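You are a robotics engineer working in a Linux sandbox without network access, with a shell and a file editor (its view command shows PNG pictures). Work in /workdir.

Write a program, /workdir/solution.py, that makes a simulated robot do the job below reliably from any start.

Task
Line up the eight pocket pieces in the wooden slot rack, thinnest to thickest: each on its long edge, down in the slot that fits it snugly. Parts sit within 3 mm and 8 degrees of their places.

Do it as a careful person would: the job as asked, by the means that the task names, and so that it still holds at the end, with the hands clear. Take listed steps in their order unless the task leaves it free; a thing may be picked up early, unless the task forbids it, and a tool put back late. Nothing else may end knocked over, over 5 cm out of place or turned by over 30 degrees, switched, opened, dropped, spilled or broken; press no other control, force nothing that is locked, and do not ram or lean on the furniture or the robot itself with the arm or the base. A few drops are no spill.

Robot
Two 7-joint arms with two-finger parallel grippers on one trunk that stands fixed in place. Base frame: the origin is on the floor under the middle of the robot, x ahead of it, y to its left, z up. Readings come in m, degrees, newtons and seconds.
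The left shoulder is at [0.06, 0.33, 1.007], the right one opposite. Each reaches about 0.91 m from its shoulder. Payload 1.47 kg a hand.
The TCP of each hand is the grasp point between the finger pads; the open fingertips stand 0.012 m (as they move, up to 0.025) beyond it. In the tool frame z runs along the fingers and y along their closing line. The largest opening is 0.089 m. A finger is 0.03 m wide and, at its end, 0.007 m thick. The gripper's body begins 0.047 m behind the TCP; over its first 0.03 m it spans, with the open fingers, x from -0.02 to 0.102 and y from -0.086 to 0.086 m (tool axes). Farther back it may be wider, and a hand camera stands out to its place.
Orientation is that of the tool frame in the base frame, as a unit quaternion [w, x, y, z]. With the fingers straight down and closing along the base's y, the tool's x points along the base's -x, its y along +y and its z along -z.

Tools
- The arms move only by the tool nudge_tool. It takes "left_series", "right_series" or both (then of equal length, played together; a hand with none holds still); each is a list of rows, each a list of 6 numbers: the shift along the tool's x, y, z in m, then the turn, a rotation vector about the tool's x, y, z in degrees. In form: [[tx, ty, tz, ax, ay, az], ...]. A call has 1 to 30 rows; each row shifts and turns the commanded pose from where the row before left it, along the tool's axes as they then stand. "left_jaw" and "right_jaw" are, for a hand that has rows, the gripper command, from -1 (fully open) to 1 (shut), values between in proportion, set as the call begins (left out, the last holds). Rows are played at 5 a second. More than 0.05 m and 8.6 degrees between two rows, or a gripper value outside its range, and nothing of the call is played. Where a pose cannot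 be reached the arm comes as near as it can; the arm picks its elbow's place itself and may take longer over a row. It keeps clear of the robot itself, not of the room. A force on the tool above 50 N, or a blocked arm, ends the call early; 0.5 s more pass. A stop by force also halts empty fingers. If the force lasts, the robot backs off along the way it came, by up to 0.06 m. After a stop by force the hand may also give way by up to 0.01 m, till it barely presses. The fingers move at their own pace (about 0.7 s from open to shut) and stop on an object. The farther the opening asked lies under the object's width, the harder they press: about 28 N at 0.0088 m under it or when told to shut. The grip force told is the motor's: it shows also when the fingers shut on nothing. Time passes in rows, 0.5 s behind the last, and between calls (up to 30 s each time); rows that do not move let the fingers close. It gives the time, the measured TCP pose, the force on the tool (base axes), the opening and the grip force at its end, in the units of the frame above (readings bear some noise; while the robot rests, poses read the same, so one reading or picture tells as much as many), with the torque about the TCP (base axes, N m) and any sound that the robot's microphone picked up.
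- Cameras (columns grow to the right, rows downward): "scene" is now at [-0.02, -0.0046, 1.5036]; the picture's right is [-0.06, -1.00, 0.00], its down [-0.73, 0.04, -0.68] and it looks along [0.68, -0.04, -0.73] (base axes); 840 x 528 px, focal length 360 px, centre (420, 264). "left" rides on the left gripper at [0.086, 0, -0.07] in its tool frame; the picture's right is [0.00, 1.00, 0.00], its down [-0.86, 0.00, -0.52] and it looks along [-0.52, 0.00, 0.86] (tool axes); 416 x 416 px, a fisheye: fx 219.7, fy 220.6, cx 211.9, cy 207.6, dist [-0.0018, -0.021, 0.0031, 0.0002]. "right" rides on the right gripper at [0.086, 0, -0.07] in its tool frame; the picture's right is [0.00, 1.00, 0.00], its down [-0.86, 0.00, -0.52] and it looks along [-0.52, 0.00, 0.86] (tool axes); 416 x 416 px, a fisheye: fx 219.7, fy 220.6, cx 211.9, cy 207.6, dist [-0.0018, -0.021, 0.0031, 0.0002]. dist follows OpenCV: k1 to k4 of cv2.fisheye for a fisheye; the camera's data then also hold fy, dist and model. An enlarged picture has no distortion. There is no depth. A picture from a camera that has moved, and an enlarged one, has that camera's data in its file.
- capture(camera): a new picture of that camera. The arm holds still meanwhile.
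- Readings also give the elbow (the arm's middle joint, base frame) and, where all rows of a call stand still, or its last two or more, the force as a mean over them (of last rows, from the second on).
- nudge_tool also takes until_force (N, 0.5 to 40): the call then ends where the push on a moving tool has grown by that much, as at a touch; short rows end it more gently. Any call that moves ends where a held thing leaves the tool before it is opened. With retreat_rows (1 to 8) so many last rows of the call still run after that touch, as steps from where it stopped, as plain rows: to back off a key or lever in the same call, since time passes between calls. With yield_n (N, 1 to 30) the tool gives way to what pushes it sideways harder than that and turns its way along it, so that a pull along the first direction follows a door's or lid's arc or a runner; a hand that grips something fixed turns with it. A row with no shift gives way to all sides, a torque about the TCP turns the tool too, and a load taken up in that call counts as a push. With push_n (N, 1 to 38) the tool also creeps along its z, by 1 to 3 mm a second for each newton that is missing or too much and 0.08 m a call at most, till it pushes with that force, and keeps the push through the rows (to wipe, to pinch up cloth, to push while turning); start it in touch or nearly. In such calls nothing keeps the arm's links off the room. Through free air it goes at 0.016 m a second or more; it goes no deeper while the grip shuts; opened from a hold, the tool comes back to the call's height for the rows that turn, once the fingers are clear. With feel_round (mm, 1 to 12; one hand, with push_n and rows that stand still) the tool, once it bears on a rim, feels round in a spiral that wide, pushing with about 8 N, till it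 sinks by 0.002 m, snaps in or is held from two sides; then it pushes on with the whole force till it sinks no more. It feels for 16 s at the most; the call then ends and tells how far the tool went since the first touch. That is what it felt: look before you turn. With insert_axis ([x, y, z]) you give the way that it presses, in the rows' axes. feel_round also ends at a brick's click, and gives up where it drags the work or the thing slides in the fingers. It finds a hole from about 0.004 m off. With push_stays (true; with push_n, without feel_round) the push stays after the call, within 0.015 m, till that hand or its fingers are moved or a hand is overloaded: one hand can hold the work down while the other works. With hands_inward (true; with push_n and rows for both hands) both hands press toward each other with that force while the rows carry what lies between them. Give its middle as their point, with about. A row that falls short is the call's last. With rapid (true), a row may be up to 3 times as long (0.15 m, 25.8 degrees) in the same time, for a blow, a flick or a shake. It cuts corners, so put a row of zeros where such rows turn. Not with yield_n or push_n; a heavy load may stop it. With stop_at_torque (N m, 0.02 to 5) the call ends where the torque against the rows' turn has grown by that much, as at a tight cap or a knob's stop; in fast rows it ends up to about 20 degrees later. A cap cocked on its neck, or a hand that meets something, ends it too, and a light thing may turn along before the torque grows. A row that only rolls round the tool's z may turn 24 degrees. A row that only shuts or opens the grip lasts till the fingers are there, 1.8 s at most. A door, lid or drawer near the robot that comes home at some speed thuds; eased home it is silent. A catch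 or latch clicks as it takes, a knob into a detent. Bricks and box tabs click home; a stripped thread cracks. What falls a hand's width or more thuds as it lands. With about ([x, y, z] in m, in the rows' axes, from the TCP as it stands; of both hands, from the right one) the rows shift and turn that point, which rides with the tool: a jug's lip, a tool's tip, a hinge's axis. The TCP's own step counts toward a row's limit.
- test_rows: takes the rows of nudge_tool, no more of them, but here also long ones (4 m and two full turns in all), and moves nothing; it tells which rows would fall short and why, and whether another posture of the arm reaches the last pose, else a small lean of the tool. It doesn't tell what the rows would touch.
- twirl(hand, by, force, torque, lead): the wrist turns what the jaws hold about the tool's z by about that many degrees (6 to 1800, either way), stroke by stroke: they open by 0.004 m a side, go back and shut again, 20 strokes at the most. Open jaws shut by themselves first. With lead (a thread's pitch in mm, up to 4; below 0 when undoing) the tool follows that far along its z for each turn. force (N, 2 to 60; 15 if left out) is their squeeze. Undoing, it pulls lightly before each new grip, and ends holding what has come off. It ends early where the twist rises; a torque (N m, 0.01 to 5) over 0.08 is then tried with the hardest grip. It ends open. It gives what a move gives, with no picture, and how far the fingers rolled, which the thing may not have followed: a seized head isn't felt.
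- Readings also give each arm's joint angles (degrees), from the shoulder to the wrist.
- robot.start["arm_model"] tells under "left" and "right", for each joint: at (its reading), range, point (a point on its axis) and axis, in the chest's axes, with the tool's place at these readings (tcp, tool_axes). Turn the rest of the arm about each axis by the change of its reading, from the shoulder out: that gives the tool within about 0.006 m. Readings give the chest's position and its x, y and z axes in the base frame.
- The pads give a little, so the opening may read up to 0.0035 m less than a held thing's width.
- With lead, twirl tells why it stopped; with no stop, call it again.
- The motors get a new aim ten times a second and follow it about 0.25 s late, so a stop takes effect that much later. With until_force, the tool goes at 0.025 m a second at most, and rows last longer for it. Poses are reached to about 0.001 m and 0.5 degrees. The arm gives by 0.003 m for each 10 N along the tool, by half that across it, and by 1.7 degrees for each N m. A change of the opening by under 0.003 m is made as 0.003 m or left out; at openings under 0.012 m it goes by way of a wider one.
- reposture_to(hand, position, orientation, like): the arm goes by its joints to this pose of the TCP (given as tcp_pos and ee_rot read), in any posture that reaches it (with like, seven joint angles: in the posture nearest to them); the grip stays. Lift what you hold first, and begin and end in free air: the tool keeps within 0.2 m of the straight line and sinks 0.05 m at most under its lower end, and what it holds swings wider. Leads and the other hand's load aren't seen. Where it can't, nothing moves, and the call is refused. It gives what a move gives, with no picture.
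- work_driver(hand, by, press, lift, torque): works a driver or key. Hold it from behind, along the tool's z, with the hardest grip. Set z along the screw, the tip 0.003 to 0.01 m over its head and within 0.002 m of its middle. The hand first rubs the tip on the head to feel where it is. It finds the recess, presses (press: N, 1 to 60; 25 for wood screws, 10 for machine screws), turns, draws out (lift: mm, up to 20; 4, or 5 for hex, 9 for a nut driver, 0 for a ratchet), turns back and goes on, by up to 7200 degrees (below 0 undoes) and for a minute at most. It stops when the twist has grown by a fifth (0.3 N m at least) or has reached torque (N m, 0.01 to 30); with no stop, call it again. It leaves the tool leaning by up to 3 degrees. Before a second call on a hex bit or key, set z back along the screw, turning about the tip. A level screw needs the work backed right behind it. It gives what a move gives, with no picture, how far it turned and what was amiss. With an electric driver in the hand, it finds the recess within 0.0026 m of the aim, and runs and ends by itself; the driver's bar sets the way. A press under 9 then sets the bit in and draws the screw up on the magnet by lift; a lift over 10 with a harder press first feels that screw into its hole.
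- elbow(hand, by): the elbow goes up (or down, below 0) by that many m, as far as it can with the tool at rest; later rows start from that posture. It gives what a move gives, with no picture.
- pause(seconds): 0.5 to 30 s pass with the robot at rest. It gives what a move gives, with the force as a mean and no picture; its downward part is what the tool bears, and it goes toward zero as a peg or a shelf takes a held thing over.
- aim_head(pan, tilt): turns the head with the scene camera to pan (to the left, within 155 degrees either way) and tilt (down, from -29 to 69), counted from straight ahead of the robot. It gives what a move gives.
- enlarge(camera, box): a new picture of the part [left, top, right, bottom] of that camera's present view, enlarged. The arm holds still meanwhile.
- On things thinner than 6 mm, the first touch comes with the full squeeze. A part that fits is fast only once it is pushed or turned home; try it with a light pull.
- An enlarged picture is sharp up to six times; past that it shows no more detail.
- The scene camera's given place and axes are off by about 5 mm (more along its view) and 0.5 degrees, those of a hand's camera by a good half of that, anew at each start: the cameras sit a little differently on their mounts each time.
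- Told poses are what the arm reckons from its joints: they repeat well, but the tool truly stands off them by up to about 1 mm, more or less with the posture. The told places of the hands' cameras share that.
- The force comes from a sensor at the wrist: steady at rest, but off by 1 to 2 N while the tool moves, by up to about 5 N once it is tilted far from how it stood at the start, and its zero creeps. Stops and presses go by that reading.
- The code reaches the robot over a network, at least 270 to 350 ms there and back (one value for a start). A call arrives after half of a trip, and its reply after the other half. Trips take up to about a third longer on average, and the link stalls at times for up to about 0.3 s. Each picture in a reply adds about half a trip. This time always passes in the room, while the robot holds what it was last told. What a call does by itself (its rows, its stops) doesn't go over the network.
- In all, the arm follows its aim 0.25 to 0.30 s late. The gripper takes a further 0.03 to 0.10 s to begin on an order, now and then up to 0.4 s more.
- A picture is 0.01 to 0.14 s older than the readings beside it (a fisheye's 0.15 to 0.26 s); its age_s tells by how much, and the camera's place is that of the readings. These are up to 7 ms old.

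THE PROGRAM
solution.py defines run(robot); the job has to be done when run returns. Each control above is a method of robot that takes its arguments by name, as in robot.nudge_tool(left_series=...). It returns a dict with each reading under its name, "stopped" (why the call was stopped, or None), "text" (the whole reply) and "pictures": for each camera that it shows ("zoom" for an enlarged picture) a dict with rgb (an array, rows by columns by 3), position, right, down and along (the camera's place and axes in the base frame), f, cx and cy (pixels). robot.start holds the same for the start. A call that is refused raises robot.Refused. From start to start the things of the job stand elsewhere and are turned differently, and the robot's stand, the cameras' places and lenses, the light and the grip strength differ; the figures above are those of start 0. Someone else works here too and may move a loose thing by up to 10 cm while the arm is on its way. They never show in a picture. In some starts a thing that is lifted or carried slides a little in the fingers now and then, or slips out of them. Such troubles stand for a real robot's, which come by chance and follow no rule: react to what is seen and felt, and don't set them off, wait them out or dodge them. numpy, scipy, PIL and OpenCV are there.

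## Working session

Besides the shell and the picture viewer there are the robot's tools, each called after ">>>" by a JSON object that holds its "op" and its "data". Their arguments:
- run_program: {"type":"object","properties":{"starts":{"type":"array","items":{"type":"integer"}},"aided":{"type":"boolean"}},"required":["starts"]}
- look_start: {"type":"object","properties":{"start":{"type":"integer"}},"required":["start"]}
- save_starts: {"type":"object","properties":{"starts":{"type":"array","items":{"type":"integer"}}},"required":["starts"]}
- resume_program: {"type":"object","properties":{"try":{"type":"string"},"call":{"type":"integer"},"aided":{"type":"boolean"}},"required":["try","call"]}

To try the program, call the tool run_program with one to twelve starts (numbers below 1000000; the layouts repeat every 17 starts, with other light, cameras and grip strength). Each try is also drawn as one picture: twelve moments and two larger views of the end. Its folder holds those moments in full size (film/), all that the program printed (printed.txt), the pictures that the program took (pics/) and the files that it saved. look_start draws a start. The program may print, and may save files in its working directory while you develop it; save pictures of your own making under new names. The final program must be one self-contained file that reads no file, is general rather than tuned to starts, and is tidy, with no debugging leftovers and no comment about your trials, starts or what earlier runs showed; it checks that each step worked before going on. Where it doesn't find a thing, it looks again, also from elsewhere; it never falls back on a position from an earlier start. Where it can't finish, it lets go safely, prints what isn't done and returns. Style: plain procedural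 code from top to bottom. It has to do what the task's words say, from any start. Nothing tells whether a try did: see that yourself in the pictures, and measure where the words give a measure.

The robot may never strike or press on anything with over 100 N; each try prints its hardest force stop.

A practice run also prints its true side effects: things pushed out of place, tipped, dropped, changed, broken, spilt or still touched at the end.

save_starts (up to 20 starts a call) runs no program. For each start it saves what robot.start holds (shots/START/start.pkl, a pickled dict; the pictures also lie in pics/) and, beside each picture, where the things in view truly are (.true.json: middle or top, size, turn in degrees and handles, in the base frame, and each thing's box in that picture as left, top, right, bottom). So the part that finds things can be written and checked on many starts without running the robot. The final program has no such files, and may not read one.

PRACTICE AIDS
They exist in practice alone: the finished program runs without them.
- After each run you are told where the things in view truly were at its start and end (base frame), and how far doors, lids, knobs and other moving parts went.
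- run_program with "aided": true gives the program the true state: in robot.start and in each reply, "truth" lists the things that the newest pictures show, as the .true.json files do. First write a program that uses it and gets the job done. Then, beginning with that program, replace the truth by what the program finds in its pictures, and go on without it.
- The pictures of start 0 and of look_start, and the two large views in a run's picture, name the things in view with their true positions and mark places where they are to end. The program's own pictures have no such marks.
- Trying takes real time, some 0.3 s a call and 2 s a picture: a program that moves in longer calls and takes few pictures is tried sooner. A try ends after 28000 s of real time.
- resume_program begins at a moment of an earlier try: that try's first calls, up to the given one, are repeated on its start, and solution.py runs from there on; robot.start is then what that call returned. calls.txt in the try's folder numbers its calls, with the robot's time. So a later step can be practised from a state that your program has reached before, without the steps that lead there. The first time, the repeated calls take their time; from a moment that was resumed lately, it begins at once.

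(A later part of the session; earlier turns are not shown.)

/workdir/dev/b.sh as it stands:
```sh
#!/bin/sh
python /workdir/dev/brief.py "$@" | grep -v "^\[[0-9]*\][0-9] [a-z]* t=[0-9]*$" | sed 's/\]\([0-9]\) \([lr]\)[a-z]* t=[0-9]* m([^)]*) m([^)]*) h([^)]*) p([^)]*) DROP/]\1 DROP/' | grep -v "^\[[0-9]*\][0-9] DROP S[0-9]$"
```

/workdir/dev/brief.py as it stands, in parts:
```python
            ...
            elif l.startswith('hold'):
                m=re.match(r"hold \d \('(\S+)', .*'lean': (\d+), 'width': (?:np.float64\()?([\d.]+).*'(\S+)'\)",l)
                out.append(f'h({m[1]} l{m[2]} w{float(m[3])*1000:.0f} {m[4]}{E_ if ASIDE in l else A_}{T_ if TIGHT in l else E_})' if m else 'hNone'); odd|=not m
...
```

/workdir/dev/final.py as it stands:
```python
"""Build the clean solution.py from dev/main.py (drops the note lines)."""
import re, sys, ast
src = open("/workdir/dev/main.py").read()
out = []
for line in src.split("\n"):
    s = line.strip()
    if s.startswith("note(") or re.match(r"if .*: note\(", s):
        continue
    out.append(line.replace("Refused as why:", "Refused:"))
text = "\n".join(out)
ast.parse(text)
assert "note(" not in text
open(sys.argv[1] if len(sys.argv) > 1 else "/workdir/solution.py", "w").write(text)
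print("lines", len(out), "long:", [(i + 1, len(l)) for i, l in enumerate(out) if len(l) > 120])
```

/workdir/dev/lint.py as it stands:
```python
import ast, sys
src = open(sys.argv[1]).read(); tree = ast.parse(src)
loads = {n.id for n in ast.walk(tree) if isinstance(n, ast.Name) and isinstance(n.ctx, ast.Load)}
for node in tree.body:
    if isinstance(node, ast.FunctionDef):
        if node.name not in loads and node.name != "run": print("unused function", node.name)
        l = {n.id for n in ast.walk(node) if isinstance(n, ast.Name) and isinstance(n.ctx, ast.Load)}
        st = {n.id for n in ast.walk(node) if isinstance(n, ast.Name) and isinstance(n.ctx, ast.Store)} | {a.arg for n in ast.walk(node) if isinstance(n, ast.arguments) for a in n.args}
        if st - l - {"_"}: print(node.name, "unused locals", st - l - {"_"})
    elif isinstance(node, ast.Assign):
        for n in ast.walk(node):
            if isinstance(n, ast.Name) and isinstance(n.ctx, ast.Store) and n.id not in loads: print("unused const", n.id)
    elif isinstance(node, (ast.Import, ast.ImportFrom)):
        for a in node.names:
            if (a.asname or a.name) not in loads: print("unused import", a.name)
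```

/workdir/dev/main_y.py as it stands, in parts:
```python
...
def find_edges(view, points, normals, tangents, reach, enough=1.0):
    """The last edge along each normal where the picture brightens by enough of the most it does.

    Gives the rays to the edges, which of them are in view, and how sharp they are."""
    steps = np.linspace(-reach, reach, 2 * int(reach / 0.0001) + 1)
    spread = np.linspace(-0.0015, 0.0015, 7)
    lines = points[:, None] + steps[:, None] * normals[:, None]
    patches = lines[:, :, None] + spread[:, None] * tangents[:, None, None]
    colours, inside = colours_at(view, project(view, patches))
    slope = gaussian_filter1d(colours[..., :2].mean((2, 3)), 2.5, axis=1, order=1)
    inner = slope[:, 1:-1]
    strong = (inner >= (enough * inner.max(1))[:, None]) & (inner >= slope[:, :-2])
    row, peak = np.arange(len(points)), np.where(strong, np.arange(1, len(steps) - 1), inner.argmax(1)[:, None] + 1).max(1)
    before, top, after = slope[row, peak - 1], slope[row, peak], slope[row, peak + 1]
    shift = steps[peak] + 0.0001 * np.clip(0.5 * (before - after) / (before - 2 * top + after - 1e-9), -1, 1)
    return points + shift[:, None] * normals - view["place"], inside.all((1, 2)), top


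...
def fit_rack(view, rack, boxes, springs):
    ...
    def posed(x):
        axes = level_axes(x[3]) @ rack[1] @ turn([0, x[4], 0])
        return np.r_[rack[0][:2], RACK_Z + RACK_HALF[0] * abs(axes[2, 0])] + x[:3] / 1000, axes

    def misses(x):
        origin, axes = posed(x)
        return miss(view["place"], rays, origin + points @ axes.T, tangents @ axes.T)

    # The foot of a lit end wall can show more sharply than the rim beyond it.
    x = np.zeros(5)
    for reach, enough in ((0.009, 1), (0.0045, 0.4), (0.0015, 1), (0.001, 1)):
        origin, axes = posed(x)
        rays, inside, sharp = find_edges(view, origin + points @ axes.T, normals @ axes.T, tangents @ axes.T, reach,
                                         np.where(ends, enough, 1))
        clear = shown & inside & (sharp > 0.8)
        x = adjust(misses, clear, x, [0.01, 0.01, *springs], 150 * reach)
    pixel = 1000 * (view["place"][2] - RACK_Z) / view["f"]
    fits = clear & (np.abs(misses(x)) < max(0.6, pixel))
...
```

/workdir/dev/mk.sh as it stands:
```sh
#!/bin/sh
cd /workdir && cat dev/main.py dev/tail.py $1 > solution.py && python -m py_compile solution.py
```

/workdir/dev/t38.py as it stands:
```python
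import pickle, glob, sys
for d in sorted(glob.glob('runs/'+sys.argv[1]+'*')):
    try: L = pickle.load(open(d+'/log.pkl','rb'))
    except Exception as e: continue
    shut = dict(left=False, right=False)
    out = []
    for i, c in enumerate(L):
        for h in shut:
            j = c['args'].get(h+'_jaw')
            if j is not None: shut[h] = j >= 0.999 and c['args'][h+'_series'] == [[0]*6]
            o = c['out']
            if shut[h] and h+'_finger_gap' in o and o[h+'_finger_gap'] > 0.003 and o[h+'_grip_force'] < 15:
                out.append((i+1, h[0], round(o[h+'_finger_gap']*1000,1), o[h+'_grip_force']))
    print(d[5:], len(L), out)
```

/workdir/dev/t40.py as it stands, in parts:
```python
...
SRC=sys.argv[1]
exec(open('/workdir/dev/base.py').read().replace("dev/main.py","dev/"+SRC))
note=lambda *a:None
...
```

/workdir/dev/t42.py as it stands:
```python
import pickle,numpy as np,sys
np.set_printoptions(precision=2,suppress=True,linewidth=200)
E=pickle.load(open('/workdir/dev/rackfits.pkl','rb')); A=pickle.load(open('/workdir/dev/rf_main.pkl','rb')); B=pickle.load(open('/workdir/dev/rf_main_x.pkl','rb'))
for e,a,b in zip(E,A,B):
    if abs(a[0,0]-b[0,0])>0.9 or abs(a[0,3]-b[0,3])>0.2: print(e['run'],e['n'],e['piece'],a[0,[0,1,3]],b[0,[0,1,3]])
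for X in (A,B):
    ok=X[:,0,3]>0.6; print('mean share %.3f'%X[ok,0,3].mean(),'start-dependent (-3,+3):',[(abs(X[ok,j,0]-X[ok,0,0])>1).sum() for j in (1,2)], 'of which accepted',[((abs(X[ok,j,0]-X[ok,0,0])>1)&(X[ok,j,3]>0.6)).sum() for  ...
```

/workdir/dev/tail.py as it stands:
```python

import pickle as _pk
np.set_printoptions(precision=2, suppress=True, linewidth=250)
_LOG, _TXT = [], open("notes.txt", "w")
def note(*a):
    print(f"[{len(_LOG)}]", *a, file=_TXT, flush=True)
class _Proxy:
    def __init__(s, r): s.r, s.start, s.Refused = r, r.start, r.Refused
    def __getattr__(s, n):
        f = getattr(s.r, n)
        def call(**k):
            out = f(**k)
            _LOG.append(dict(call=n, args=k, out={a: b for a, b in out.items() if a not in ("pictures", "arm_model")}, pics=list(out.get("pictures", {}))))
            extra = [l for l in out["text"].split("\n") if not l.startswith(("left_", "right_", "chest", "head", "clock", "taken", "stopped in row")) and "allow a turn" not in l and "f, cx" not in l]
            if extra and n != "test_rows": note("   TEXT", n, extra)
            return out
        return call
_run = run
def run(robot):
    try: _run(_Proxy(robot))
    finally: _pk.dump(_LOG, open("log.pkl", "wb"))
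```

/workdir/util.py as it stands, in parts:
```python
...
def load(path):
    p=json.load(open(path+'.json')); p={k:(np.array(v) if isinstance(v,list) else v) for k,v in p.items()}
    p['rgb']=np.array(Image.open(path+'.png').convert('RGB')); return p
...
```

```bash
cd /workdir && cp dev/main_y.py dev/main.py && python - <<'EOF'
s = open('dev/main.py').read()
def rep(a, b):
    global s
    assert s.count(a) == 1, (s.count(a), a)
    s = s.replace(a, b)
rep('''    """The last edge along each normal where the picture brightens by enough of the most it does.
''','''    """The last edge along each normal where the picture brightens enough, as a share of the most that it does.
''')
rep('''    inner = slope[:, 1:-1]
    strong = (inner >= (enough * inner.max(1))[:, None]) & (inner >= slope[:, :-2])
    row, peak = np.arange(len(points)), np.where(strong, np.arange(1, len(steps) - 1), inner.argmax(1)[:, None] + 1).max(1)
''','''    row, inner = np.arange(len(points)), slope[:, 1:-1]
    rising = (inner >= slope[:, :-2]) & (inner >= (enough * inner.max(1))[:, None])
    peak = 1 + np.maximum(inner.argmax(1), (rising * np.arange(inner.shape[1])).max(1))
''')
rep('''    # The foot of a lit end wall can show more sharply than the rim beyond it.
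''','''    # The foot of a lit end wall can show more sharply than the rim, so the second pass looks beyond it.
''')
open('dev/main.py', 'w').write(s)
EOF
cp dev/rf_main.pkl dev/rf_old.pkl; cp dev/main.py dev/main_x.py; python dev/t40.py main_x.py | head -8 | sed 's/np.float64//g'; python dev/t42.py | sed 's/np.int64//g'
python - <<'EOF'
import pickle,numpy as np
E=pickle.load(open('/workdir/dev/rackfits.pkl','rb')); A=pickle.load(open('/workdir/dev/rf_main.pkl','rb')); B=pickle.load(open('/workdir/dev/rf_main_x.pkl','rb'))
for kind in ('whole','close'):
    k=np.array([e['kind']==kind for e in E])&(A[:,0,3]>0.6)
    print(kind,'change along/across/height pct 50,95,99,100',*[np.percentile(abs(A[k,0,j]-B[k,0,j]),[50,95,99,100]).round(2) for j in range(3)], 'rejected now',(B[k,0,3]<=0.6).sum())
EOF
rm dev/main_x.py dev/main_y*.py dev/main_z.py
```

```text
whole 74 share>0.6: [1. 1. 1.]
  along pct 1,5,50,95,99 [-2.35 -1.59  0.05  1.87  2.98] |>1.8| 8 across [-1.66  0.29  2.  ]
  along pct 1,5,50,95,99 [-2.38 -1.58  0.06  1.9   2.99] |>1.8| 8 across [-1.66  0.3   1.96]
  along pct 1,5,50,95,99 [-2.35 -1.57  0.02  1.87  3.01] |>1.8| 8 across [-1.66  0.29  1.95]
close 670 share>0.6: [0.98 0.98 0.98]
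  along pct 1,5,50,95,99 [-4.61 -3.23 -0.43  0.85  2.36] |>1.8| 81 across [-2.79 -0.15  2.5 ]
  along pct 1,5,50,95,99 [-4.62 -3.24 -0.43  0.86  2.37] |>1.8| 81 across [-2.86 -0.15  2.5 ]
  along pct 1,5,50,95,99 [-3.73 -2.61 -0.33  1.4   6.56] |>1.8| 78 across [-2.7  -0.15  2.5 ]
/029_start145 804 0 [ 1.56 -1.32  0.47] [-8.41 -1.52  0.7 ]
/029_start145 844 0 [-5.34 -2.48  0.42] [-10.1   -2.59   0.64]
/029_start145 907 1 [-2.82 -1.6   0.31] [-9.04 -1.69  0.31]
/029_start145 934 1 [-2.86 -1.38  0.33] [-5.9  -1.3   0.39]
/029_start151 121 6 [-1.62  2.73  1.  ] [-0.13  2.73  1.  ]
/029_start153 766 6 [ 4.23 -4.08  0.88] [-6.3  -4.9   0.84]
/038_start175 169 5 [-3.3   0.18  0.83] [-1.8   0.18  1.  ]
/039_start185 163 6 [-1.42 -1.18  1.  ] [-0.19 -1.19  1.  ]
042_start2002 74 3 [-2.91  0.14  0.88] [-0.09  0.13  1.  ]
042_start2002 167 0 [-3.91 -0.43  1.  ] [-0.04 -0.41  1.  ]
042_start2005 139 5 [-0.7   1.55  1.  ] [0.86 1.56 1.  ]
042_start2015 112 0 [-0.11 -0.11  1.  ] [ 1.29 -0.11  1.  ]
mean share 0.978 start-dependent (-3,+3): [(7), (44)] of which accepted [(7), (36)]
mean share 0.977 start-dependent (-3,+3): [(0), (16)] of which accepted [(0), (13)]
whole change along/across/height pct 50,95,99,100 [0.01 0.08 0.16 0.16] [0.01 0.04 0.11 0.11] [0.02 0.08 0.12 0.15] rejected now 0
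close change along/across/height pct 50,95,99,100 [ 0.    0.    1.31 10.53] [0.   0.   0.04 1.33] [0.   0.   0.01 0.06] rejected now 0
```

```bash
cd /workdir && cp dev/main.py dev/main_v11.py && sh dev/mk.sh
```

```text
(no output)
```

>>> {"op": "run_program", "data": {"starts": [2021,2022,2023,2024,2025,2026,2027,2028,2029,2030,2031,2032]}}

```text
start 2021: the program ran to its end; ended at 471 s after 226 calls; force stops 0; side effects: none; picture: runs/043_start2021/film.png
truly, at the start (base frame, m): slot rack middle [0.739, 0.041, 0.775], turned -86.0 degrees; bottle opener middle [0.638, -0.327, 0.781], turned -81.0 degrees; key finder middle [0.744, 0.402, 0.783], turned -86.0 degrees; keyring light middle [0.726, -0.236, 0.781], turned 83.0 degrees; pocket loupe middle [0.671, 0.297, 0.783], turned -70.0 degrees; pocket compass middle [0.655, 0.386, 0.784], turned 104.0 degrees; pill case middle [0.728, -0.326, 0.782], turned -98.0 degrees; pocket tape measure middle [0.636, -0.237, 0.785], turned -86.0 degrees; pocket level middle [0.76, 0.313, 0.781], turned -84.0 degrees; line-up parts board middle [0.707, 0.349, 0.764], turned -80.0 degrees
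truly, at the end (base frame, m): slot rack middle [0.737, 0.041, 0.775], turned -86.0 degrees; bottle opener middle [0.735, 0.181, 0.791], turned -85.0 degrees; key finder middle [0.738, 0.148, 0.793], turned -86.0 degrees; keyring light middle [0.74, 0.114, 0.791], turned 94.0 degrees; pocket loupe middle [0.743, 0.077, 0.793], turned -85.0 degrees; pocket compass middle [0.746, 0.038, 0.794], turned 95.0 degrees; pill case middle [0.749, -0.002, 0.792], turned -86.0 degrees; pocket tape measure middle [0.753, -0.045, 0.795], turned -86.0 degrees; pocket level middle [0.756, -0.09, 0.791], turned -85.0 degrees
truly, parts that move: carabiner gate turns from 0 (shut) to 32 (open) degrees: -0 at the start, -0 to -0 on the way, -0 at the end; lifting lever turns from 0 (shut) to 38 (open) degrees: -0 at the start, -0 to -0 on the way, -0 at the end; gauge plunger slides from 0 (shut) to 30 (open) mm: -0 at the start, -0 to -0 on the way, -0 at the end; tare key slides from 0 (shut) to 2 (open) mm: -0 at the start, -0 to -0 on the way, -0 at the end; scale power key slides from 0 (shut) to 2 (open) mm: -0 at the start, -0 to -0 on the way, -0 at the end; orange pen thumb slider slides from 0 (shut) to 8 (open) mm: 0 at the start, 0 to 0 on the way, 0 at the end
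All eight pieces stand in their slots.

start 2022: the program ran to its end; ended at 393 s after 196 calls; force stops 0; side effects: none; picture: runs/043_start2022/film.png
truly, at the start (base frame, m): slot rack middle [0.694, -0.071, 0.778], turned 74.0 degrees; bottle opener middle [0.662, -0.385, 0.781], turned -81.0 degrees; key finder middle [0.735, 0.357, 0.783], turned -93.0 degrees; keyring light middle [0.75, -0.293, 0.781], turned 83.0 degrees; pocket loupe middle [0.651, 0.262, 0.783], turned -77.0 degrees; pocket compass middle [0.646, 0.352, 0.784], turned 97.0 degrees; pill case middle [0.752, -0.383, 0.782], turned -98.0 degrees; pocket tape measure middle [0.66, -0.295, 0.785], turned -86.0 degrees; pocket level middle [0.741, 0.267, 0.781], turned -91.0 degrees
truly, at the end (base frame, m): slot rack middle [0.694, -0.071, 0.778], turned 75.0 degrees; bottle opener middle [0.649, -0.203, 0.796], turned -105.0 degrees; key finder middle [0.659, -0.171, 0.798], turned -105.0 degrees; keyring light middle [0.667, -0.138, 0.796], turned 75.0 degrees; pocket loupe middle [0.678, -0.103, 0.796], turned -105.0 degrees; pocket compass middle [0.688, -0.064, 0.797], turned 75.0 degrees; pill case middle [0.699, -0.025, 0.795], turned -106.0 degrees; pocket tape measure middle [0.711, 0.017, 0.796], turned -105.0 degrees; pocket level middle [0.723, 0.06, 0.792], turned -105.0 degrees
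truly, parts that move: carabiner gate turns from 0 (shut) to 32 (open) degrees: -0 at the start, -0 to -0 on the way, -0 at the end; tare key slides from 0 (shut) to 2 (open) mm: -0 at the start, -0 to -0 on the way, -0 at the end; scale power key slides from 0 (shut) to 2 (open) mm: -0 at the start, -0 to -0 on the way, -0 at the end; orange pen thumb slider slides from 0 (shut) to 8 (open) mm: 0 at the start, 0 to 0 on the way, 0 at the end; lifting lever turns from 0 (shut) to 38 (open) degrees: -0 at the start, -0 to -0 on the way, -0 at the end; fob light button slides from 0 (shut) to 2 (open) mm: -0 at the start, -0 to -0 on the way, -0 at the end
All eight pieces stand in their slots.

start 2023: the program ran to its end; ended at 425 s after 217 calls; force stops 0; side effects: none; picture: runs/043_start2023/film.png
truly, at the start (base frame, m): slot rack middle [0.663, 0.053, 0.778], turned -81.0 degrees; bottle opener middle [0.646, -0.308, 0.781], turned -83.0 degrees; key finder middle [0.749, 0.365, 0.783], turned -94.0 degrees; keyring light middle [0.738, -0.221, 0.781], turned 81.0 degrees; pocket loupe middle [0.661, 0.272, 0.783], turned -78.0 degrees; pocket compass middle [0.659, 0.362, 0.784], turned 96.0 degrees; pill case middle [0.736, -0.311, 0.782], turned -100.0 degrees; pocket tape measure middle [0.648, -0.218, 0.785], turned -88.0 degrees; pocket level middle [0.751, 0.275, 0.781], turned -92.0 degrees; line-up parts board middle [0.705, 0.319, 0.764], turned -88.0 degrees
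truly, at the end (base frame, m): slot rack middle [0.663, 0.053, 0.778], turned -81.0 degrees; bottle opener middle [0.65, 0.192, 0.796], turned -81.0 degrees; key finder middle [0.655, 0.159, 0.798], turned -81.0 degrees; keyring light middle [0.661, 0.125, 0.796], turned 99.0 degrees; pocket loupe middle [0.667, 0.088, 0.797], turned -81.0 degrees; pocket compass middle [0.672, 0.049, 0.797], turned 99.0 degrees; pill case middle [0.678, 0.01, 0.795], turned -81.0 degrees; pocket tape measure middle [0.686, -0.033, 0.796], turned -81.0 degrees; pocket level middle [0.692, -0.077, 0.792], turned -81.0 degrees
truly, parts that move: carabiner gate turns from 0 (shut) to 32 (open) degrees: -0 at the start, -0 to -0 on the way, -0 at the end; lifting lever turns from 0 (shut) to 38 (open) degrees: -0 at the start, -0 to -0 on the way, -0 at the end; gauge plunger slides from 0 (shut) to 30 (open) mm: -0 at the start, -0 to -0 on the way, -0 at the end; tare key slides from 0 (shut) to 2 (open) mm: -0 at the start, -0 to -0 on the way, -0 at the end; scale power key slides from 0 (shut) to 2 (open) mm: -0 at the start, -0 to -0 on the way, -0 at the end; orange pen thumb slider slides from 0 (shut) to 8 (open) mm: 0 at the start, 0 to 0 on the way, 0 at the end
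All eight pieces stand in their slots.

start 2024: the program ran to its end; ended at 355 s after 192 calls; force stops 0; side effects: none; picture: runs/043_start2024/film.png
truly, at the start (base frame, m): slot rack middle [0.542, -0.04, 0.778], turned 77.0 degrees; bottle opener middle [0.498, -0.355, 0.781], turned -81.0 degrees; key finder middle [0.603, 0.317, 0.783], turned -107.0 degrees; keyring light middle [0.585, -0.262, 0.781], turned 83.0 degrees; pocket loupe middle [0.497, 0.246, 0.783], turned -91.0 degrees; pocket compass middle [0.515, 0.334, 0.784], turned 83.0 degrees; pill case middle [0.588, -0.352, 0.782], turned -98.0 degrees; pocket tape measure middle [0.495, -0.265, 0.785], turned -86.0 degrees; pocket level middle [0.586, 0.229, 0.781], turned -105.0 degrees; line-up parts board middle [0.541, -0.308, 0.764], turned -89.0 degrees; line-up parts board middle [0.55, 0.281, 0.764], turned -101.0 degrees
truly, at the end (base frame, m): slot rack middle [0.542, -0.04, 0.778], turned 77.0 degrees; bottle opener middle [0.503, -0.174, 0.796], turned -103.0 degrees; key finder middle [0.51, -0.142, 0.798], turned -103.0 degrees; keyring light middle [0.519, -0.108, 0.796], turned 77.0 degrees; pocket loupe middle [0.527, -0.072, 0.796], turned -103.0 degrees; pocket compass middle [0.536, -0.034, 0.797], turned 77.0 degrees; pill case middle [0.545, 0.006, 0.795], turned -103.0 degrees; pocket tape measure middle [0.554, 0.048, 0.796], turned -103.0 degrees; pocket level middle [0.566, 0.091, 0.792], turned -103.0 degrees; line-up parts board middle [0.542, -0.308, 0.764], turned -89.0 degrees; capsule cap middle [0.72, -0.447, 0.802], turned -90.0 degrees; yellow fob light middle [0.717, -0.489, 0.768], turned -29.0 degrees; fob light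 button middle [0.726, -0.494, 0.773], slid to -0.0 (shut 0.0, open 0.002); pill capsule middle [0.72, -0.447, 0.782], turned -90.0 degrees; digital caliper middle [0.732, 0.641, 0.763], turned -88.0 degrees; line-up parts board middle [0.55, 0.281, 0.764], turned -101.0 degrees
truly, parts that move: caliper slider slides from 0 (shut) to 150 (open) mm: -0 at the start, -0 to -0 on the way, -0 at the end; fob light button slides from 0 (shut) to 2 (open) mm: -0 at the start, -0 to -0 on the way, -0 at the end; carabiner gate turns from 0 (shut) to 32 (open) degrees: -0 at the start, -0 to -0 on the way, -0 at the end; orange pen thumb slider slides from 0 (shut) to 8 (open) mm: 0 at the start, 0 to 0 on the way, 0 at the end; tare key slides from 0 (shut) to 2 (open) mm: -0 at the start, -0 to -0 on the way, -0 at the end; lifting lever turns from 0 (shut) to 38 (open) degrees: -0 at the start, -0 to -0 on the way, -0 at the end; gauge plunger slides from 0 (shut) to 30 (open) mm: -0 at the start, -0 to -0 on the way, -0 at the end
All eight pieces stand in their slots.

start 2025: the program ran to its end; ended at 370 s after 190 calls; force stops 0; side effects: none; picture: runs/043_start2025/film.png
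truly, at the start (base frame, m): slot rack middle [0.531, 0.006, 0.775], turned 109.0 degrees; bottle opener middle [0.517, -0.373, 0.781], turned -75.0 degrees; key finder middle [0.594, 0.378, 0.783], turned -103.0 degrees; keyring light middle [0.595, -0.273, 0.781], turned 89.0 degrees; pocket loupe middle [0.494, 0.299, 0.783], turned -87.0 degrees; pocket compass middle [0.504, 0.389, 0.784], turned 87.0 degrees; pill case middle [0.606, -0.362, 0.782], turned -92.0 degrees; pocket tape measure middle [0.506, -0.283, 0.785], turned -80.0 degrees; pocket level middle [0.583, 0.289, 0.781], turned -101.0 degrees; line-up parts board middle [0.556, -0.323, 0.764], turned -83.0 degrees; line-up parts board middle [0.544, 0.339, 0.764], turned -97.0 degrees
truly, at the end (base frame, m): slot rack middle [0.531, 0.006, 0.775], turned 109.0 degrees; bottle opener middle [0.571, -0.128, 0.791], turned -71.0 degrees; key finder middle [0.56, -0.097, 0.793], turned -71.0 degrees; keyring light middle [0.547, -0.065, 0.791], turned 109.0 degrees; pocket loupe middle [0.536, -0.03, 0.793], turned -71.0 degrees; pocket compass middle [0.522, 0.008, 0.794], turned 109.0 degrees; pill case middle [0.509, 0.047, 0.792], turned -71.0 degrees; pocket tape measure middle [0.496, 0.087, 0.795], turned -71.0 degrees; pocket level middle [0.48, 0.129, 0.791], turned -70.0 degrees; line-up parts board middle [0.544, 0.339, 0.764], turned -97.0 degrees; line-up parts board middle [0.556, -0.323, 0.764], turned -83.0 degrees; capsule cap middle [0.72, -0.447, 0.802], turned -90.0 degrees; yellow fob light middle [0.717, -0.489, 0.768], turned -29.0 degrees; fob light button middle [0.726, -0.494, 0.773], slid to -0.0 (shut 0.0, open 0.002); pill capsule middle [0.72, -0.447, 0.782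], turned -90.0 degrees; digital caliper middle [0.732, 0.641, 0.763], turned -88.0 degrees
truly, parts that move: caliper slider slides from 0 (shut) to 150 (open) mm: -0 at the start, -0 to -0 on the way, -0 at the end; fob light button slides from 0 (shut) to 2 (open) mm: -0 at the start, -0 to -0 on the way, -0 at the end; carabiner gate turns from 0 (shut) to 32 (open) degrees: -0 at the start, -0 to -0 on the way, -0 at the end; tare key slides from 0 (shut) to 2 (open) mm: -0 at the start, -0 to -0 on the way, -0 at the end; lifting lever turns from 0 (shut) to 38 (open) degrees: -0 at the start, -0 to -0 on the way, -0 at the end
All eight pieces stand in their slots.

start 2026: the program ran to its end; ended at 432 s after 211 calls; force stops 0; side effects: none; picture: runs/043_start2026/film.png
truly, at the start (base frame, m): slot rack middle [0.6, 0.103, 0.775], turned -93.0 degrees; bottle opener middle [0.506, -0.234, 0.781], turned -81.0 degrees; key finder middle [0.606, 0.492, 0.783], turned -97.0 degrees; keyring light middle [0.595, -0.142, 0.781], turned 83.0 degrees; pocket loupe middle [0.514, 0.404, 0.783], turned -81.0 degrees; pocket compass middle [0.516, 0.494, 0.784], turned 93.0 degrees; pill case middle [0.596, -0.232, 0.782], turned -98.0 degrees; pocket tape measure middle [0.505, -0.144, 0.785], turned -86.0 degrees; pocket level middle [0.604, 0.402, 0.781], turned -95.0 degrees; line-up parts board middle [0.551, -0.188, 0.764], turned -89.0 degrees; line-up parts board middle [0.56, 0.448, 0.764], turned -91.0 degrees
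truly, at the end (base frame, m): slot rack middle [0.6, 0.103, 0.775], turned -93.0 degrees; bottle opener middle [0.615, 0.243, 0.791], turned -93.0 degrees; key finder middle [0.615, 0.209, 0.793], turned -93.0 degrees; keyring light middle [0.612, 0.174, 0.791], turned 87.0 degrees; pocket loupe middle [0.611, 0.138, 0.793], turned -93.0 degrees; pocket compass middle [0.609, 0.098, 0.794], turned 87.0 degrees; pill case middle [0.606, 0.058, 0.792], turned -93.0 degrees; pocket tape measure middle [0.604, 0.015, 0.795], turned -93.0 degrees; pocket level middle [0.602, -0.03, 0.791], turned -93.0 degrees; line-up parts board middle [0.56, 0.448, 0.764], turned -91.0 degrees; scale power key middle [0.73, 0.534, 0.777], slid to -0.0 (shut 0.0, open 0.002); tare key middle [0.726, 0.466, 0.777], slid to -0.0 (shut 0.0, open 0.002)
truly, parts that move: scale power key slides from 0 (shut) to 2 (open) mm: -0 at the start, -0 to -0 on the way, -0 at the end; tare key slides from 0 (shut) to 2 (open) mm: -0 at the start, -0 to -0 on the way, -0 at the end; carabiner gate turns from 0 (shut) to 32 (open) degrees: -0 at the start, -0 to -0 on the way, -0 at the end; lifting lever turns from 0 (shut) to 38 (open) degrees: -0 at the start, -0 to -0 on the way, -0 at the end; gauge plunger slides from 0 (shut) to 30 (open) mm: -0 at the start, -0 to -0 on the way, -0 at the end; orange pen thumb slider slides from 0 (shut) to 8 (open) mm: 0 at the start, 0 to 0 on the way, 0 at the end
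All eight pieces stand in their slots.

start 2027: the program ran to its end; ended at 414 s after 202 calls; force stops 0; side effects: none; picture: runs/043_start2027/film.png
truly, at the start (base frame, m): slot rack middle [0.661, 0.037, 0.775], turned -93.0 degrees; bottle opener middle [0.565, -0.295, 0.781], turned -82.0 degrees; key finder middle [0.654, 0.394, 0.783], turned -99.0 degrees; keyring light middle [0.655, -0.205, 0.781], turned 82.0 degrees; pocket loupe middle [0.559, 0.309, 0.783], turned -83.0 degrees; pocket compass middle [0.564, 0.399, 0.784], turned 91.0 degrees; pill case middle [0.655, -0.295, 0.782], turned -99.0 degrees; pocket tape measure middle [0.565, -0.205, 0.785], turned -87.0 degrees; pocket level middle [0.649, 0.304, 0.781], turned -97.0 degrees; line-up parts board middle [0.607, 0.351, 0.764], turned -93.0 degrees; line-up parts board middle [0.61, -0.25, 0.764], turned -90.0 degrees
truly, at the end (base frame, m): slot rack middle [0.661, 0.037, 0.775], turned -93.0 degrees; bottle opener middle [0.676, 0.177, 0.791], turned -93.0 degrees; key finder middle [0.674, 0.143, 0.793], turned -93.0 degrees; keyring light middle [0.673, 0.109, 0.791], turned 87.0 degrees; pocket loupe middle [0.67, 0.071, 0.793], turned -93.0 degrees; pocket compass middle [0.669, 0.033, 0.794], turned 87.0 degrees; pill case middle [0.666, -0.008, 0.792], turned -93.0 degrees; pocket tape measure middle [0.665, -0.051, 0.795], turned -93.0 degrees; pocket level middle [0.663, -0.096, 0.791], turned -93.0 degrees; line-up parts board middle [0.607, 0.351, 0.764], turned -93.0 degrees
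truly, parts that move: carabiner gate turns from 0 (shut) to 32 (open) degrees: -0 at the start, -0 to -0 on the way, -0 at the end; white pen thumb slider slides from 0 (shut) to 8 (open) mm: 0 at the start, 0 to 0 on the way, 0 at the end; lifting lever turns from 0 (shut) to 38 (open) degrees: -0 at the start, -0 to -0 on the way, -0 at the end; gauge plunger slides from 0 (shut) to 30 (open) mm: -0 at the start, -0 to -0 on the way, -0 at the end; tare key slides from 0 (shut) to 2 (open) mm: -0 at the start, -0 to -0 on the way, -0 at the end; scale power key slides from 0 (shut) to 2 (open) mm: -0 at the start, -0 to -0 on the way, -0 at the end; orange pen thumb slider slides from 0 (shut) to 8 (open) mm: 0 at the start, 0 to 0 on the way, 0 at the end; fob light button slides from 0 (shut) to 2 (open) mm: -0 at the start, -0 to -0 on the way, -0 at the end
All eight pieces stand in their slots.

start 2028: the program ran to its end; ended at 469 s after 224 calls; force stops 0; side effects: none; picture: runs/043_start2028/film.png
truly, at the start (base frame, m): slot rack middle [0.697, 0.026, 0.778], turned -96.0 degrees; bottle opener middle [0.64, -0.289, 0.781], turned -82.0 degrees; key finder middle [0.762, 0.427, 0.783], turned -95.0 degrees; keyring light middle [0.729, -0.198, 0.781], turned 82.0 degrees; pocket loupe middle [0.673, 0.336, 0.783], turned -79.0 degrees; pocket compass middle [0.672, 0.426, 0.784], turned 95.0 degrees; pill case middle [0.73, -0.288, 0.782], turned -99.0 degrees; pocket tape measure middle [0.639, -0.199, 0.785], turned -87.0 degrees; pocket level middle [0.763, 0.337, 0.781], turned -93.0 degrees
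truly, at the end (base frame, m): slot rack middle [0.697, 0.026, 0.778], turned -96.0 degrees; bottle opener middle [0.719, 0.165, 0.791], turned -96.0 degrees; key finder middle [0.717, 0.132, 0.794], turned -96.0 degrees; keyring light middle [0.713, 0.097, 0.793], turned 84.0 degrees; pocket loupe middle [0.71, 0.06, 0.795], turned -96.0 degrees; pocket compass middle [0.706, 0.021, 0.797], turned 85.0 degrees; pill case middle [0.701, -0.019, 0.796], turned -96.0 degrees; pocket tape measure middle [0.696, -0.062, 0.799], turned -96.0 degrees; pocket level middle [0.693, -0.108, 0.797], turned -96.0 degrees
truly, parts that move: carabiner gate turns from 0 (shut) to 32 (open) degrees: -0 at the start, -0 to -0 on the way, -0 at the end; orange pen thumb slider slides from 0 (shut) to 8 (open) mm: 0 at the start, 0 to 0 on the way, 0 at the end; lifting lever turns from 0 (shut) to 38 (open) degrees: -0 at the start, -0 to -0 on the way, -0 at the end; tare key slides from 0 (shut) to 2 (open) mm: -0 at the start, -0 to -0 on the way, -0 at the end; scale power key slides from 0 (shut) to 2 (open) mm: -0 at the start, -0 to -0 on the way, -0 at the end; fob light button slides from 0 (shut) to 2 (open) mm: -0 at the start, -0 to -0 on the way, -0 at the end
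All eight pieces stand in their slots.

start 2029: the program ran to its end; ended at 385 s after 196 calls; force stops 0; side effects: none; picture: runs/043_start2029/film.png
truly, at the start (base frame, m): slot rack middle [0.659, 0.087, 0.775], turned -89.0 degrees; bottle opener middle [0.546, -0.286, 0.781], turned -90.0 degrees; key finder middle [0.654, 0.431, 0.783], turned -103.0 degrees; keyring light middle [0.648, -0.21, 0.781], turned 74.0 degrees; pocket loupe middle [0.554, 0.352, 0.783], turned -87.0 degrees; pocket compass middle [0.565, 0.441, 0.784], turned 87.0 degrees; pill case middle [0.635, -0.299, 0.782], turned -107.0 degrees; pocket tape measure middle [0.559, -0.197, 0.785], turned -95.0 degrees; pocket level middle [0.643, 0.341, 0.781], turned -101.0 degrees; line-up parts board middle [0.604, 0.391, 0.764], turned -97.0 degrees; line-up parts board middle [0.597, -0.248, 0.764], turned -98.0 degrees; pocket scale middle [0.822, 0.498, 0.769], turned -93.0 degrees
truly, at the end (base frame, m): slot rack middle [0.659, 0.087, 0.775], turned -89.0 degrees; bottle opener middle [0.665, 0.228, 0.791], turned -89.0 degrees; key finder middle [0.665, 0.194, 0.793], turned -89.0 degrees; keyring light middle [0.665, 0.16, 0.791], turned 91.0 degrees; pocket loupe middle [0.667, 0.122, 0.793], turned -89.0 degrees; pocket compass middle [0.668, 0.084, 0.794], turned 91.0 degrees; pill case middle [0.669, 0.043, 0.792], turned -89.0 degrees; pocket tape measure middle [0.67, 0.0, 0.795], turned -89.0 degrees; pocket level middle [0.671, -0.046, 0.791], turned -89.0 degrees; line-up parts board middle [0.604, 0.391, 0.764], turned -97.0 degrees
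truly, parts that move: carabiner gate turns from 0 (shut) to 32 (open) degrees: -0 at the start, -0 to -0 on the way, -0 at the end; lifting lever turns from 0 (shut) to 38 (open) degrees: -0 at the start, -0 to -0 on the way, -0 at the end; gauge plunger slides from 0 (shut) to 30 (open) mm: -0 at the start, -0 to -0 on the way, -0 at the end; tare key slides from 0 (shut) to 2 (open) mm: -0 at the start, -0 to -0 on the way, -0 at the end; scale power key slides from 0 (shut) to 2 (open) mm: -0 at the start, -0 to -0 on the way, -0 at the end; orange pen thumb slider slides from 0 (shut) to 8 (open) mm: 0 at the start, 0 to 0 on the way, 0 at the end; white pen thumb slider slides from 0 (shut) to 8 (open) mm: 0 at the start, 0 to 0 on the way, 0 at the end
All eight pieces stand in their slots.

start 2030: the program ran to its end; ended at 362 s after 190 calls; force stops 0; side effects: none; picture: runs/043_start2030/film.png
truly, at the start (base frame, m): slot rack middle [0.584, -0.007, 0.778], turned 107.0 degrees; bottle opener middle [0.559, -0.411, 0.781], turned -87.0 degrees; key finder middle [0.668, 0.31, 0.783], turned -94.0 degrees; keyring light middle [0.657, -0.329, 0.781], turned 77.0 degrees; pocket loupe middle [0.581, 0.217, 0.783], turned -78.0 degrees; pocket compass middle [0.578, 0.307, 0.784], turned 96.0 degrees; pill case middle [0.649, -0.419, 0.782], turned -104.0 degrees; pocket tape measure middle [0.568, -0.321, 0.785], turned -92.0 degrees; pocket level middle [0.671, 0.22, 0.781], turned -92.0 degrees; line-up parts board middle [0.625, 0.264, 0.764], turned -88.0 degrees
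truly, at the end (base frame, m): slot rack middle [0.584, -0.007, 0.778], turned 107.0 degrees; bottle opener middle [0.617, -0.144, 0.791], turned -74.0 degrees; key finder middle [0.607, -0.113, 0.794], turned -73.0 degrees; keyring light middle [0.598, -0.078, 0.793], turned 107.0 degrees; pocket loupe middle [0.587, -0.043, 0.795], turned -73.0 degrees; pocket compass middle [0.575, -0.006, 0.797], turned 107.0 degrees; pill case middle [0.564, 0.033, 0.796], turned -73.0 degrees; pocket tape measure middle [0.551, 0.075, 0.799], turned -73.0 degrees; pocket level middle [0.537, 0.118, 0.797], turned -73.0 degrees; line-up parts board middle [0.608, -0.37, 0.764], turned -95.0 degrees; capsule cap middle [0.77, -0.497, 0.802], turned -90.0 degrees
truly, parts that move: lifting lever turns from 0 (shut) to 38 (open) degrees: -0 at the start, -0 to -0 on the way, -0 at the end; tare key slides from 0 (shut) to 2 (open) mm: -0 at the start, -0 to -0 on the way, -0 at the end; scale power key slides from 0 (shut) to 2 (open) mm: -0 at the start, -0 to -0 on the way, -0 at the end; gauge plunger slides from 0 (shut) to 30 (open) mm: -0 at the start, -0 to -0 on the way, -0 at the end
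All eight pieces stand in their slots.

start 2031: the program ran to its end; ended at 420 s after 212 calls; force stops 0; side effects: none; picture: runs/043_start2031/film.png
truly, at the start (base frame, m): slot rack middle [0.651, -0.044, 0.775], turned -63.0 degrees; bottle opener middle [0.607, -0.42, 0.781], turned -81.0 degrees; key finder middle [0.711, 0.309, 0.783], turned -103.0 degrees; keyring light middle [0.694, -0.327, 0.781], turned 83.0 degrees; pocket loupe middle [0.611, 0.23, 0.783], turned -87.0 degrees; pocket compass middle [0.621, 0.32, 0.784], turned 87.0 degrees; pill case middle [0.697, -0.417, 0.782], turned -98.0 degrees; pocket tape measure middle [0.605, -0.33, 0.785], turned -86.0 degrees; pocket level middle [0.7, 0.22, 0.781], turned -101.0 degrees
truly, at the end (base frame, m): slot rack middle [0.651, -0.044, 0.775], turned -63.0 degrees; bottle opener middle [0.594, 0.084, 0.791], turned -62.0 degrees; key finder middle [0.609, 0.056, 0.793], turned -63.0 degrees; keyring light middle [0.625, 0.024, 0.791], turned 118.0 degrees; pocket loupe middle [0.641, -0.01, 0.793], turned -63.0 degrees; pocket compass middle [0.66, -0.044, 0.794], turned 118.0 degrees; pill case middle [0.679, -0.08, 0.792], turned -62.0 degrees; pocket tape measure middle [0.699, -0.117, 0.795], turned -63.0 degrees; pocket level middle [0.72, -0.158, 0.791], turned -63.0 degrees; line-up parts board middle [0.651, -0.374, 0.764], turned -89.0 degrees
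truly, parts that move: carabiner gate turns from 0 (shut) to 32 (open) degrees: -0 at the start, -0 to -0 on the way, -0 at the end; lifting lever turns from 0 (shut) to 38 (open) degrees: -0 at the start, -0 to -0 on the way, -0 at the end; tare key slides from 0 (shut) to 2 (open) mm: -0 at the start, -0 to -0 on the way, -0 at the end; caliper slider slides from 0 (shut) to 150 (open) mm: -0 at the start, -0 to -0 on the way, -0 at the end; orange pen thumb slider slides from 0 (shut) to 8 (open) mm: 0 at the start, 0 to 0 on the way, 0 at the end
All eight pieces stand in their slots.

start 2032: the program ran to its end; ended at 368 s after 189 calls; force stops 0; side effects: none; picture: runs/043_start2032/film.png
truly, at the start (base frame, m): slot rack middle [0.58, -0.032, 0.778], turned -103.0 degrees; bottle opener middle [0.549, -0.391, 0.781], turned -81.0 degrees; key finder middle [0.643, 0.286, 0.783], turned -95.0 degrees; keyring light middle [0.637, -0.3, 0.781], turned 83.0 degrees; pocket loupe middle [0.555, 0.194, 0.783], turned -79.0 degrees; pocket compass middle [0.553, 0.284, 0.784], turned 95.0 degrees; pill case middle [0.639, -0.39, 0.782], turned -98.0 degrees; pocket tape measure middle [0.547, -0.301, 0.785], turned -86.0 degrees; pocket level middle [0.645, 0.196, 0.781], turned -93.0 degrees; line-up parts board middle [0.599, 0.24, 0.764], turned -89.0 degrees
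truly, at the end (base frame, m): slot rack middle [0.58, -0.032, 0.778], turned -103.0 degrees; bottle opener middle [0.617, 0.103, 0.796], turned -103.0 degrees; key finder middle [0.611, 0.07, 0.798], turned -103.0 degrees; keyring light middle [0.603, 0.036, 0.796], turned 77.0 degrees; pocket loupe middle [0.596, -0.001, 0.796], turned -103.0 degrees; pocket compass middle [0.587, -0.039, 0.797], turned 77.0 degrees; pill case middle [0.578, -0.078, 0.795], turned -103.0 degrees; pocket tape measure middle [0.568, -0.119, 0.796], turned -103.0 degrees; pocket level middle [0.559, -0.164, 0.792], turned -103.0 degrees; line-up parts board middle [0.593, -0.345, 0.764], turned -89.0 degrees; capsule cap middle [0.77, -0.497, 0.802], turned -90.0 degrees
truly, parts that move: carabiner gate turns from 0 (shut) to 32 (open) degrees: -0 at the start, -0 to -0 on the way, -0 at the end; lifting lever turns from 0 (shut) to 38 (open) degrees: -0 at the start, -0 to -0 on the way, -0 at the end; tare key slides from 0 (shut) to 2 (open) mm: -0 at the start, -0 to -0 on the way, -0 at the end; scale power key slides from 0 (shut) to 2 (open) mm: -0 at the start, -0 to -0 on the way, -0 at the end; gauge plunger slides from 0 (shut) to 30 (open) mm: -0 at the start, -0 to -0 on the way, -0 at the end; orange pen thumb slider slides from 0 (shut) to 8 (open) mm: 0 at the start, 0 to 0 on the way, 0 at the end
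All eight pieces stand in their slots.
```

```bash
cd /workdir && python dev/t38.py 043 | grep -v "\[\]"; for s in 2021 2023 2026 2028 2031; do sh dev/b.sh 043_start$s | cut -c1-200; done; grep -h "seated?" runs/043_*/notes.txt | wc -l
```

```text
== 043_start2021
S1 NA right [ 2.22 -1.66 -5. ] NA right [-14.12 11.39 0.2 ] NA right [-12.12 8.19 -0.9 ] shift [ -5.78 -10.97 -0. ]
[69]3 left t=150 m(0.98,0.40 671,296,783 u21) m(0.95,0.48 671,296,783 u21) h(0.01 l20 w14 21) p(T -0.2 13.9) d[ 0.89 -0. 7.31] d[ 0.79 -0.1 7.41] F[-3.26 -0.5 6.41]T/O d[-3.25 -0.4 6.51]
[182]0 right t=375 m(0.84,0.77 639,-327,781 u9) m(0.97,0.77 639,-327,781 u9) h(1.72 l0 w8 9) p(T 0.1 7.9) spot 0.0 [650. -90. 760.] 0.0 S7
[200]0 left t=408 m(0.81,0.73 649,-91,773 u0) m(0.88,0.73 649,-92,773 u0) h(0.29 l20 w8 0) p(T -1.0 7.9) d[ 0.76 -0.01 -0.73] S8
== 043_start2023
S1 shift [-12.64 -2.52 -0. ]
[19]7 left t=51 m(0.91,0.60 751,274,782 u-2) m(0.98,0.85 751,274,782 u-2) h(0.04 l30 w22 -2) p(T 0.0 22.0) d[ 0.1 0.11 -0.49] S1
[122]6 right t=255 m(1.00,0.77 647,-218,785 u2) m(1.00,0.93 647,-218,785 u2) h(-0.11 l10 w20 2) p(T -0.8 20.0) d[ 1.08 0.32 12.02] d[ 0.56 0.91 12.11] F[ 2.32 -2.8 0.04]
[188]1 left t=378 m(1.00,0.92 749,366,783 u176) m(1.00,0.96 749,364,783 u176) h(-0.24 l10 w10 -4) p(T -0.2 10.0) d[0.7 0.19 2.98] S8
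== 043_start2026
S1 shift [-18.01 -0.97 -0. ]
[128]2 right t=260 m(0.93,0.78 595,-144,782 u173) m(1.00,0.87 594,-144,782 u173) h(0.19 l30 w12 -7) p(T 0.8 11.8) NA right [ 5.89 -94.02 -0.62]LEFT S5
[186]6 right t=389 m(1.00,0.88 505,-145,785 u4) m(0.97,0.93 505,-145,785 u4) h(-0.12 l0 w20 4) p(T 0.5 20.0) d[0.12 0.82 2.78] S8
== 043_start2028
S1 shift [-11.28 3.94 0. ]
[128]5 right t=263 m(0.90,0.67 731,-288,782 u171) m(0.98,0.77 731,-287,782 u171) h(-0.04 l20 w18 -9) p(T 0.6 17.9) NA right [-0.69 0.12 0.82]LEFT S5
[181]0 right t=376 m(0.90,0.77 641,-287,781 u8) m(0.96,0.77 641,-287,781 u8) h(1.75 l0 w8 8) p(T 0.1 8.0) spot 0.7 [ 650. -210. 768.] -29.9 S7
[199]0 left t=407 m(0.86,0.77 649,-208,781 u150) m(0.94,0.87 649,-208,781 u150) h(0.76 l40 w8 -30) p(T 0.4 8.0) d[ 0.4 -0.45 -0.01] S8
== 043_start2031
S1 NA right [-3.4 2.56 -0.9 ] shift [ 6.22 8.14 -0. ]
[81]0 right t=166 NA left [-3.1 0.1 -3.2] m(0.93,0.73 608,-420,781 u10) m(0.98,0.79 608,-420,781 u9) h(-0.27 l10 w8 9) p(T 0.5 8.0) d[0.64 0.31 0.46]
[166]7 left t=319 m(0.86,0.50 701,220,782 u170) m(0.88,0.51 701,220,782 u169) h(1.83 l0 w22 -11) p(T -0.1 22.0) spot 0.7 [630. 230. 768.] 29.9 S7
[186]7 right t=358 m(0.99,0.79 631,229,782 u30) m(0.98,0.92 630,230,782 u30) h(0.78 l40 w22 30) p(T 0.8 22.0) d[0.18 0.1 0.4 ] S8
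231
```

```bash
cd /workdir && python dev/final.py && python dev/lint.py solution.py; cp solution.py dev/clean_v11.py; md5sum solution.py; wc -l solution.py; diff dev/clean_v10.py solution.py; grep -n "note(\|open(\|truth\|pickle\|import " solution.py; awk 'length>120' solution.py | wc -l
```

```text
lines 1290 long: []
b3fae41a8e87a35f99b577a5aabd21f5  solution.py
1289 solution.py
202c202
<         options[hand + "_jaw"] = jaw(gap)
---
>         options[hand + "_jaw"], job["gripping"][hand] = jaw(gap), False
231a232
>     job["gripping"][hand] = gap == 0
235c236,237
<     return job["now"][hand + "_grip_force"] > 5 and job["now"][hand + "_finger_gap"] > 0.003
---
>     """Whether something keeps the gripping fingers apart. The grip force does not tell: it dips as a piece slides."""
>     return job["gripping"][hand] and job["now"][hand + "_finger_gap"] > 0.003
412,413c414,417
< def find_edges(view, points, normals, tangents, reach):
<     """Where the picture brightens most along each normal; gives the rays there, which are in view, and how sharp."""
---
> def find_edges(view, points, normals, tangents, reach, enough=1.0):
>     """The last edge along each normal where the picture brightens enough, as a share of the most that it does.
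> 
>     Gives the rays to the edges, which of them are in view, and how sharp they are."""
420c424,426
<     row, peak = np.arange(len(points)), slope[:, 1:-1].argmax(1) + 1
---
>     row, inner = np.arange(len(points)), slope[:, 1:-1]
>     rising = (inner >= slope[:, :-2]) & (inner >= (enough * inner.max(1))[:, None])
>     peak = 1 + np.maximum(inner.argmax(1), (rising * np.arange(inner.shape[1])).max(1))
524c530
<     tangents = np.cross(UP, normals)
---
>     tangents, ends = np.cross(UP, normals), normals[:, 1] != 0
534a541
>     # The foot of a lit end wall can show more sharply than the rim, so the second pass looks beyond it.
536c543
<     for reach in (0.006, 0.003, 0.0015, 0.001):
---
>     for reach, enough in ((0.009, 1), (0.0045, 0.4), (0.0015, 1), (0.001, 1)):
538c545,546
<         rays, inside, sharp = find_edges(view, origin + points @ axes.T, normals @ axes.T, tangents @ axes.T, reach)
---
>         rays, inside, sharp = find_edges(view, origin + points @ axes.T, normals @ axes.T, tangents @ axes.T, reach,
>                                          np.where(ends, enough, 1))
542c550
<     fits, ends = clear & (np.abs(misses(x)) < max(0.6, pixel)), normals[:, 1] != 0
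---
>     fits = clear & (np.abs(misses(x)) < max(0.6, pixel))
1247c1255
<         robot=robot, now=robot.start,
---
>         robot=robot, now=robot.start, gripping={hand: False for hand in SIDE},
7:from itertools import combinations, product
9:import cv2
10:import numpy as np
11:from scipy.ndimage import gaussian_filter1d
12:from scipy.optimize import linear_sum_assignment
13:from scipy.spatial.transform import Rotation
0
```

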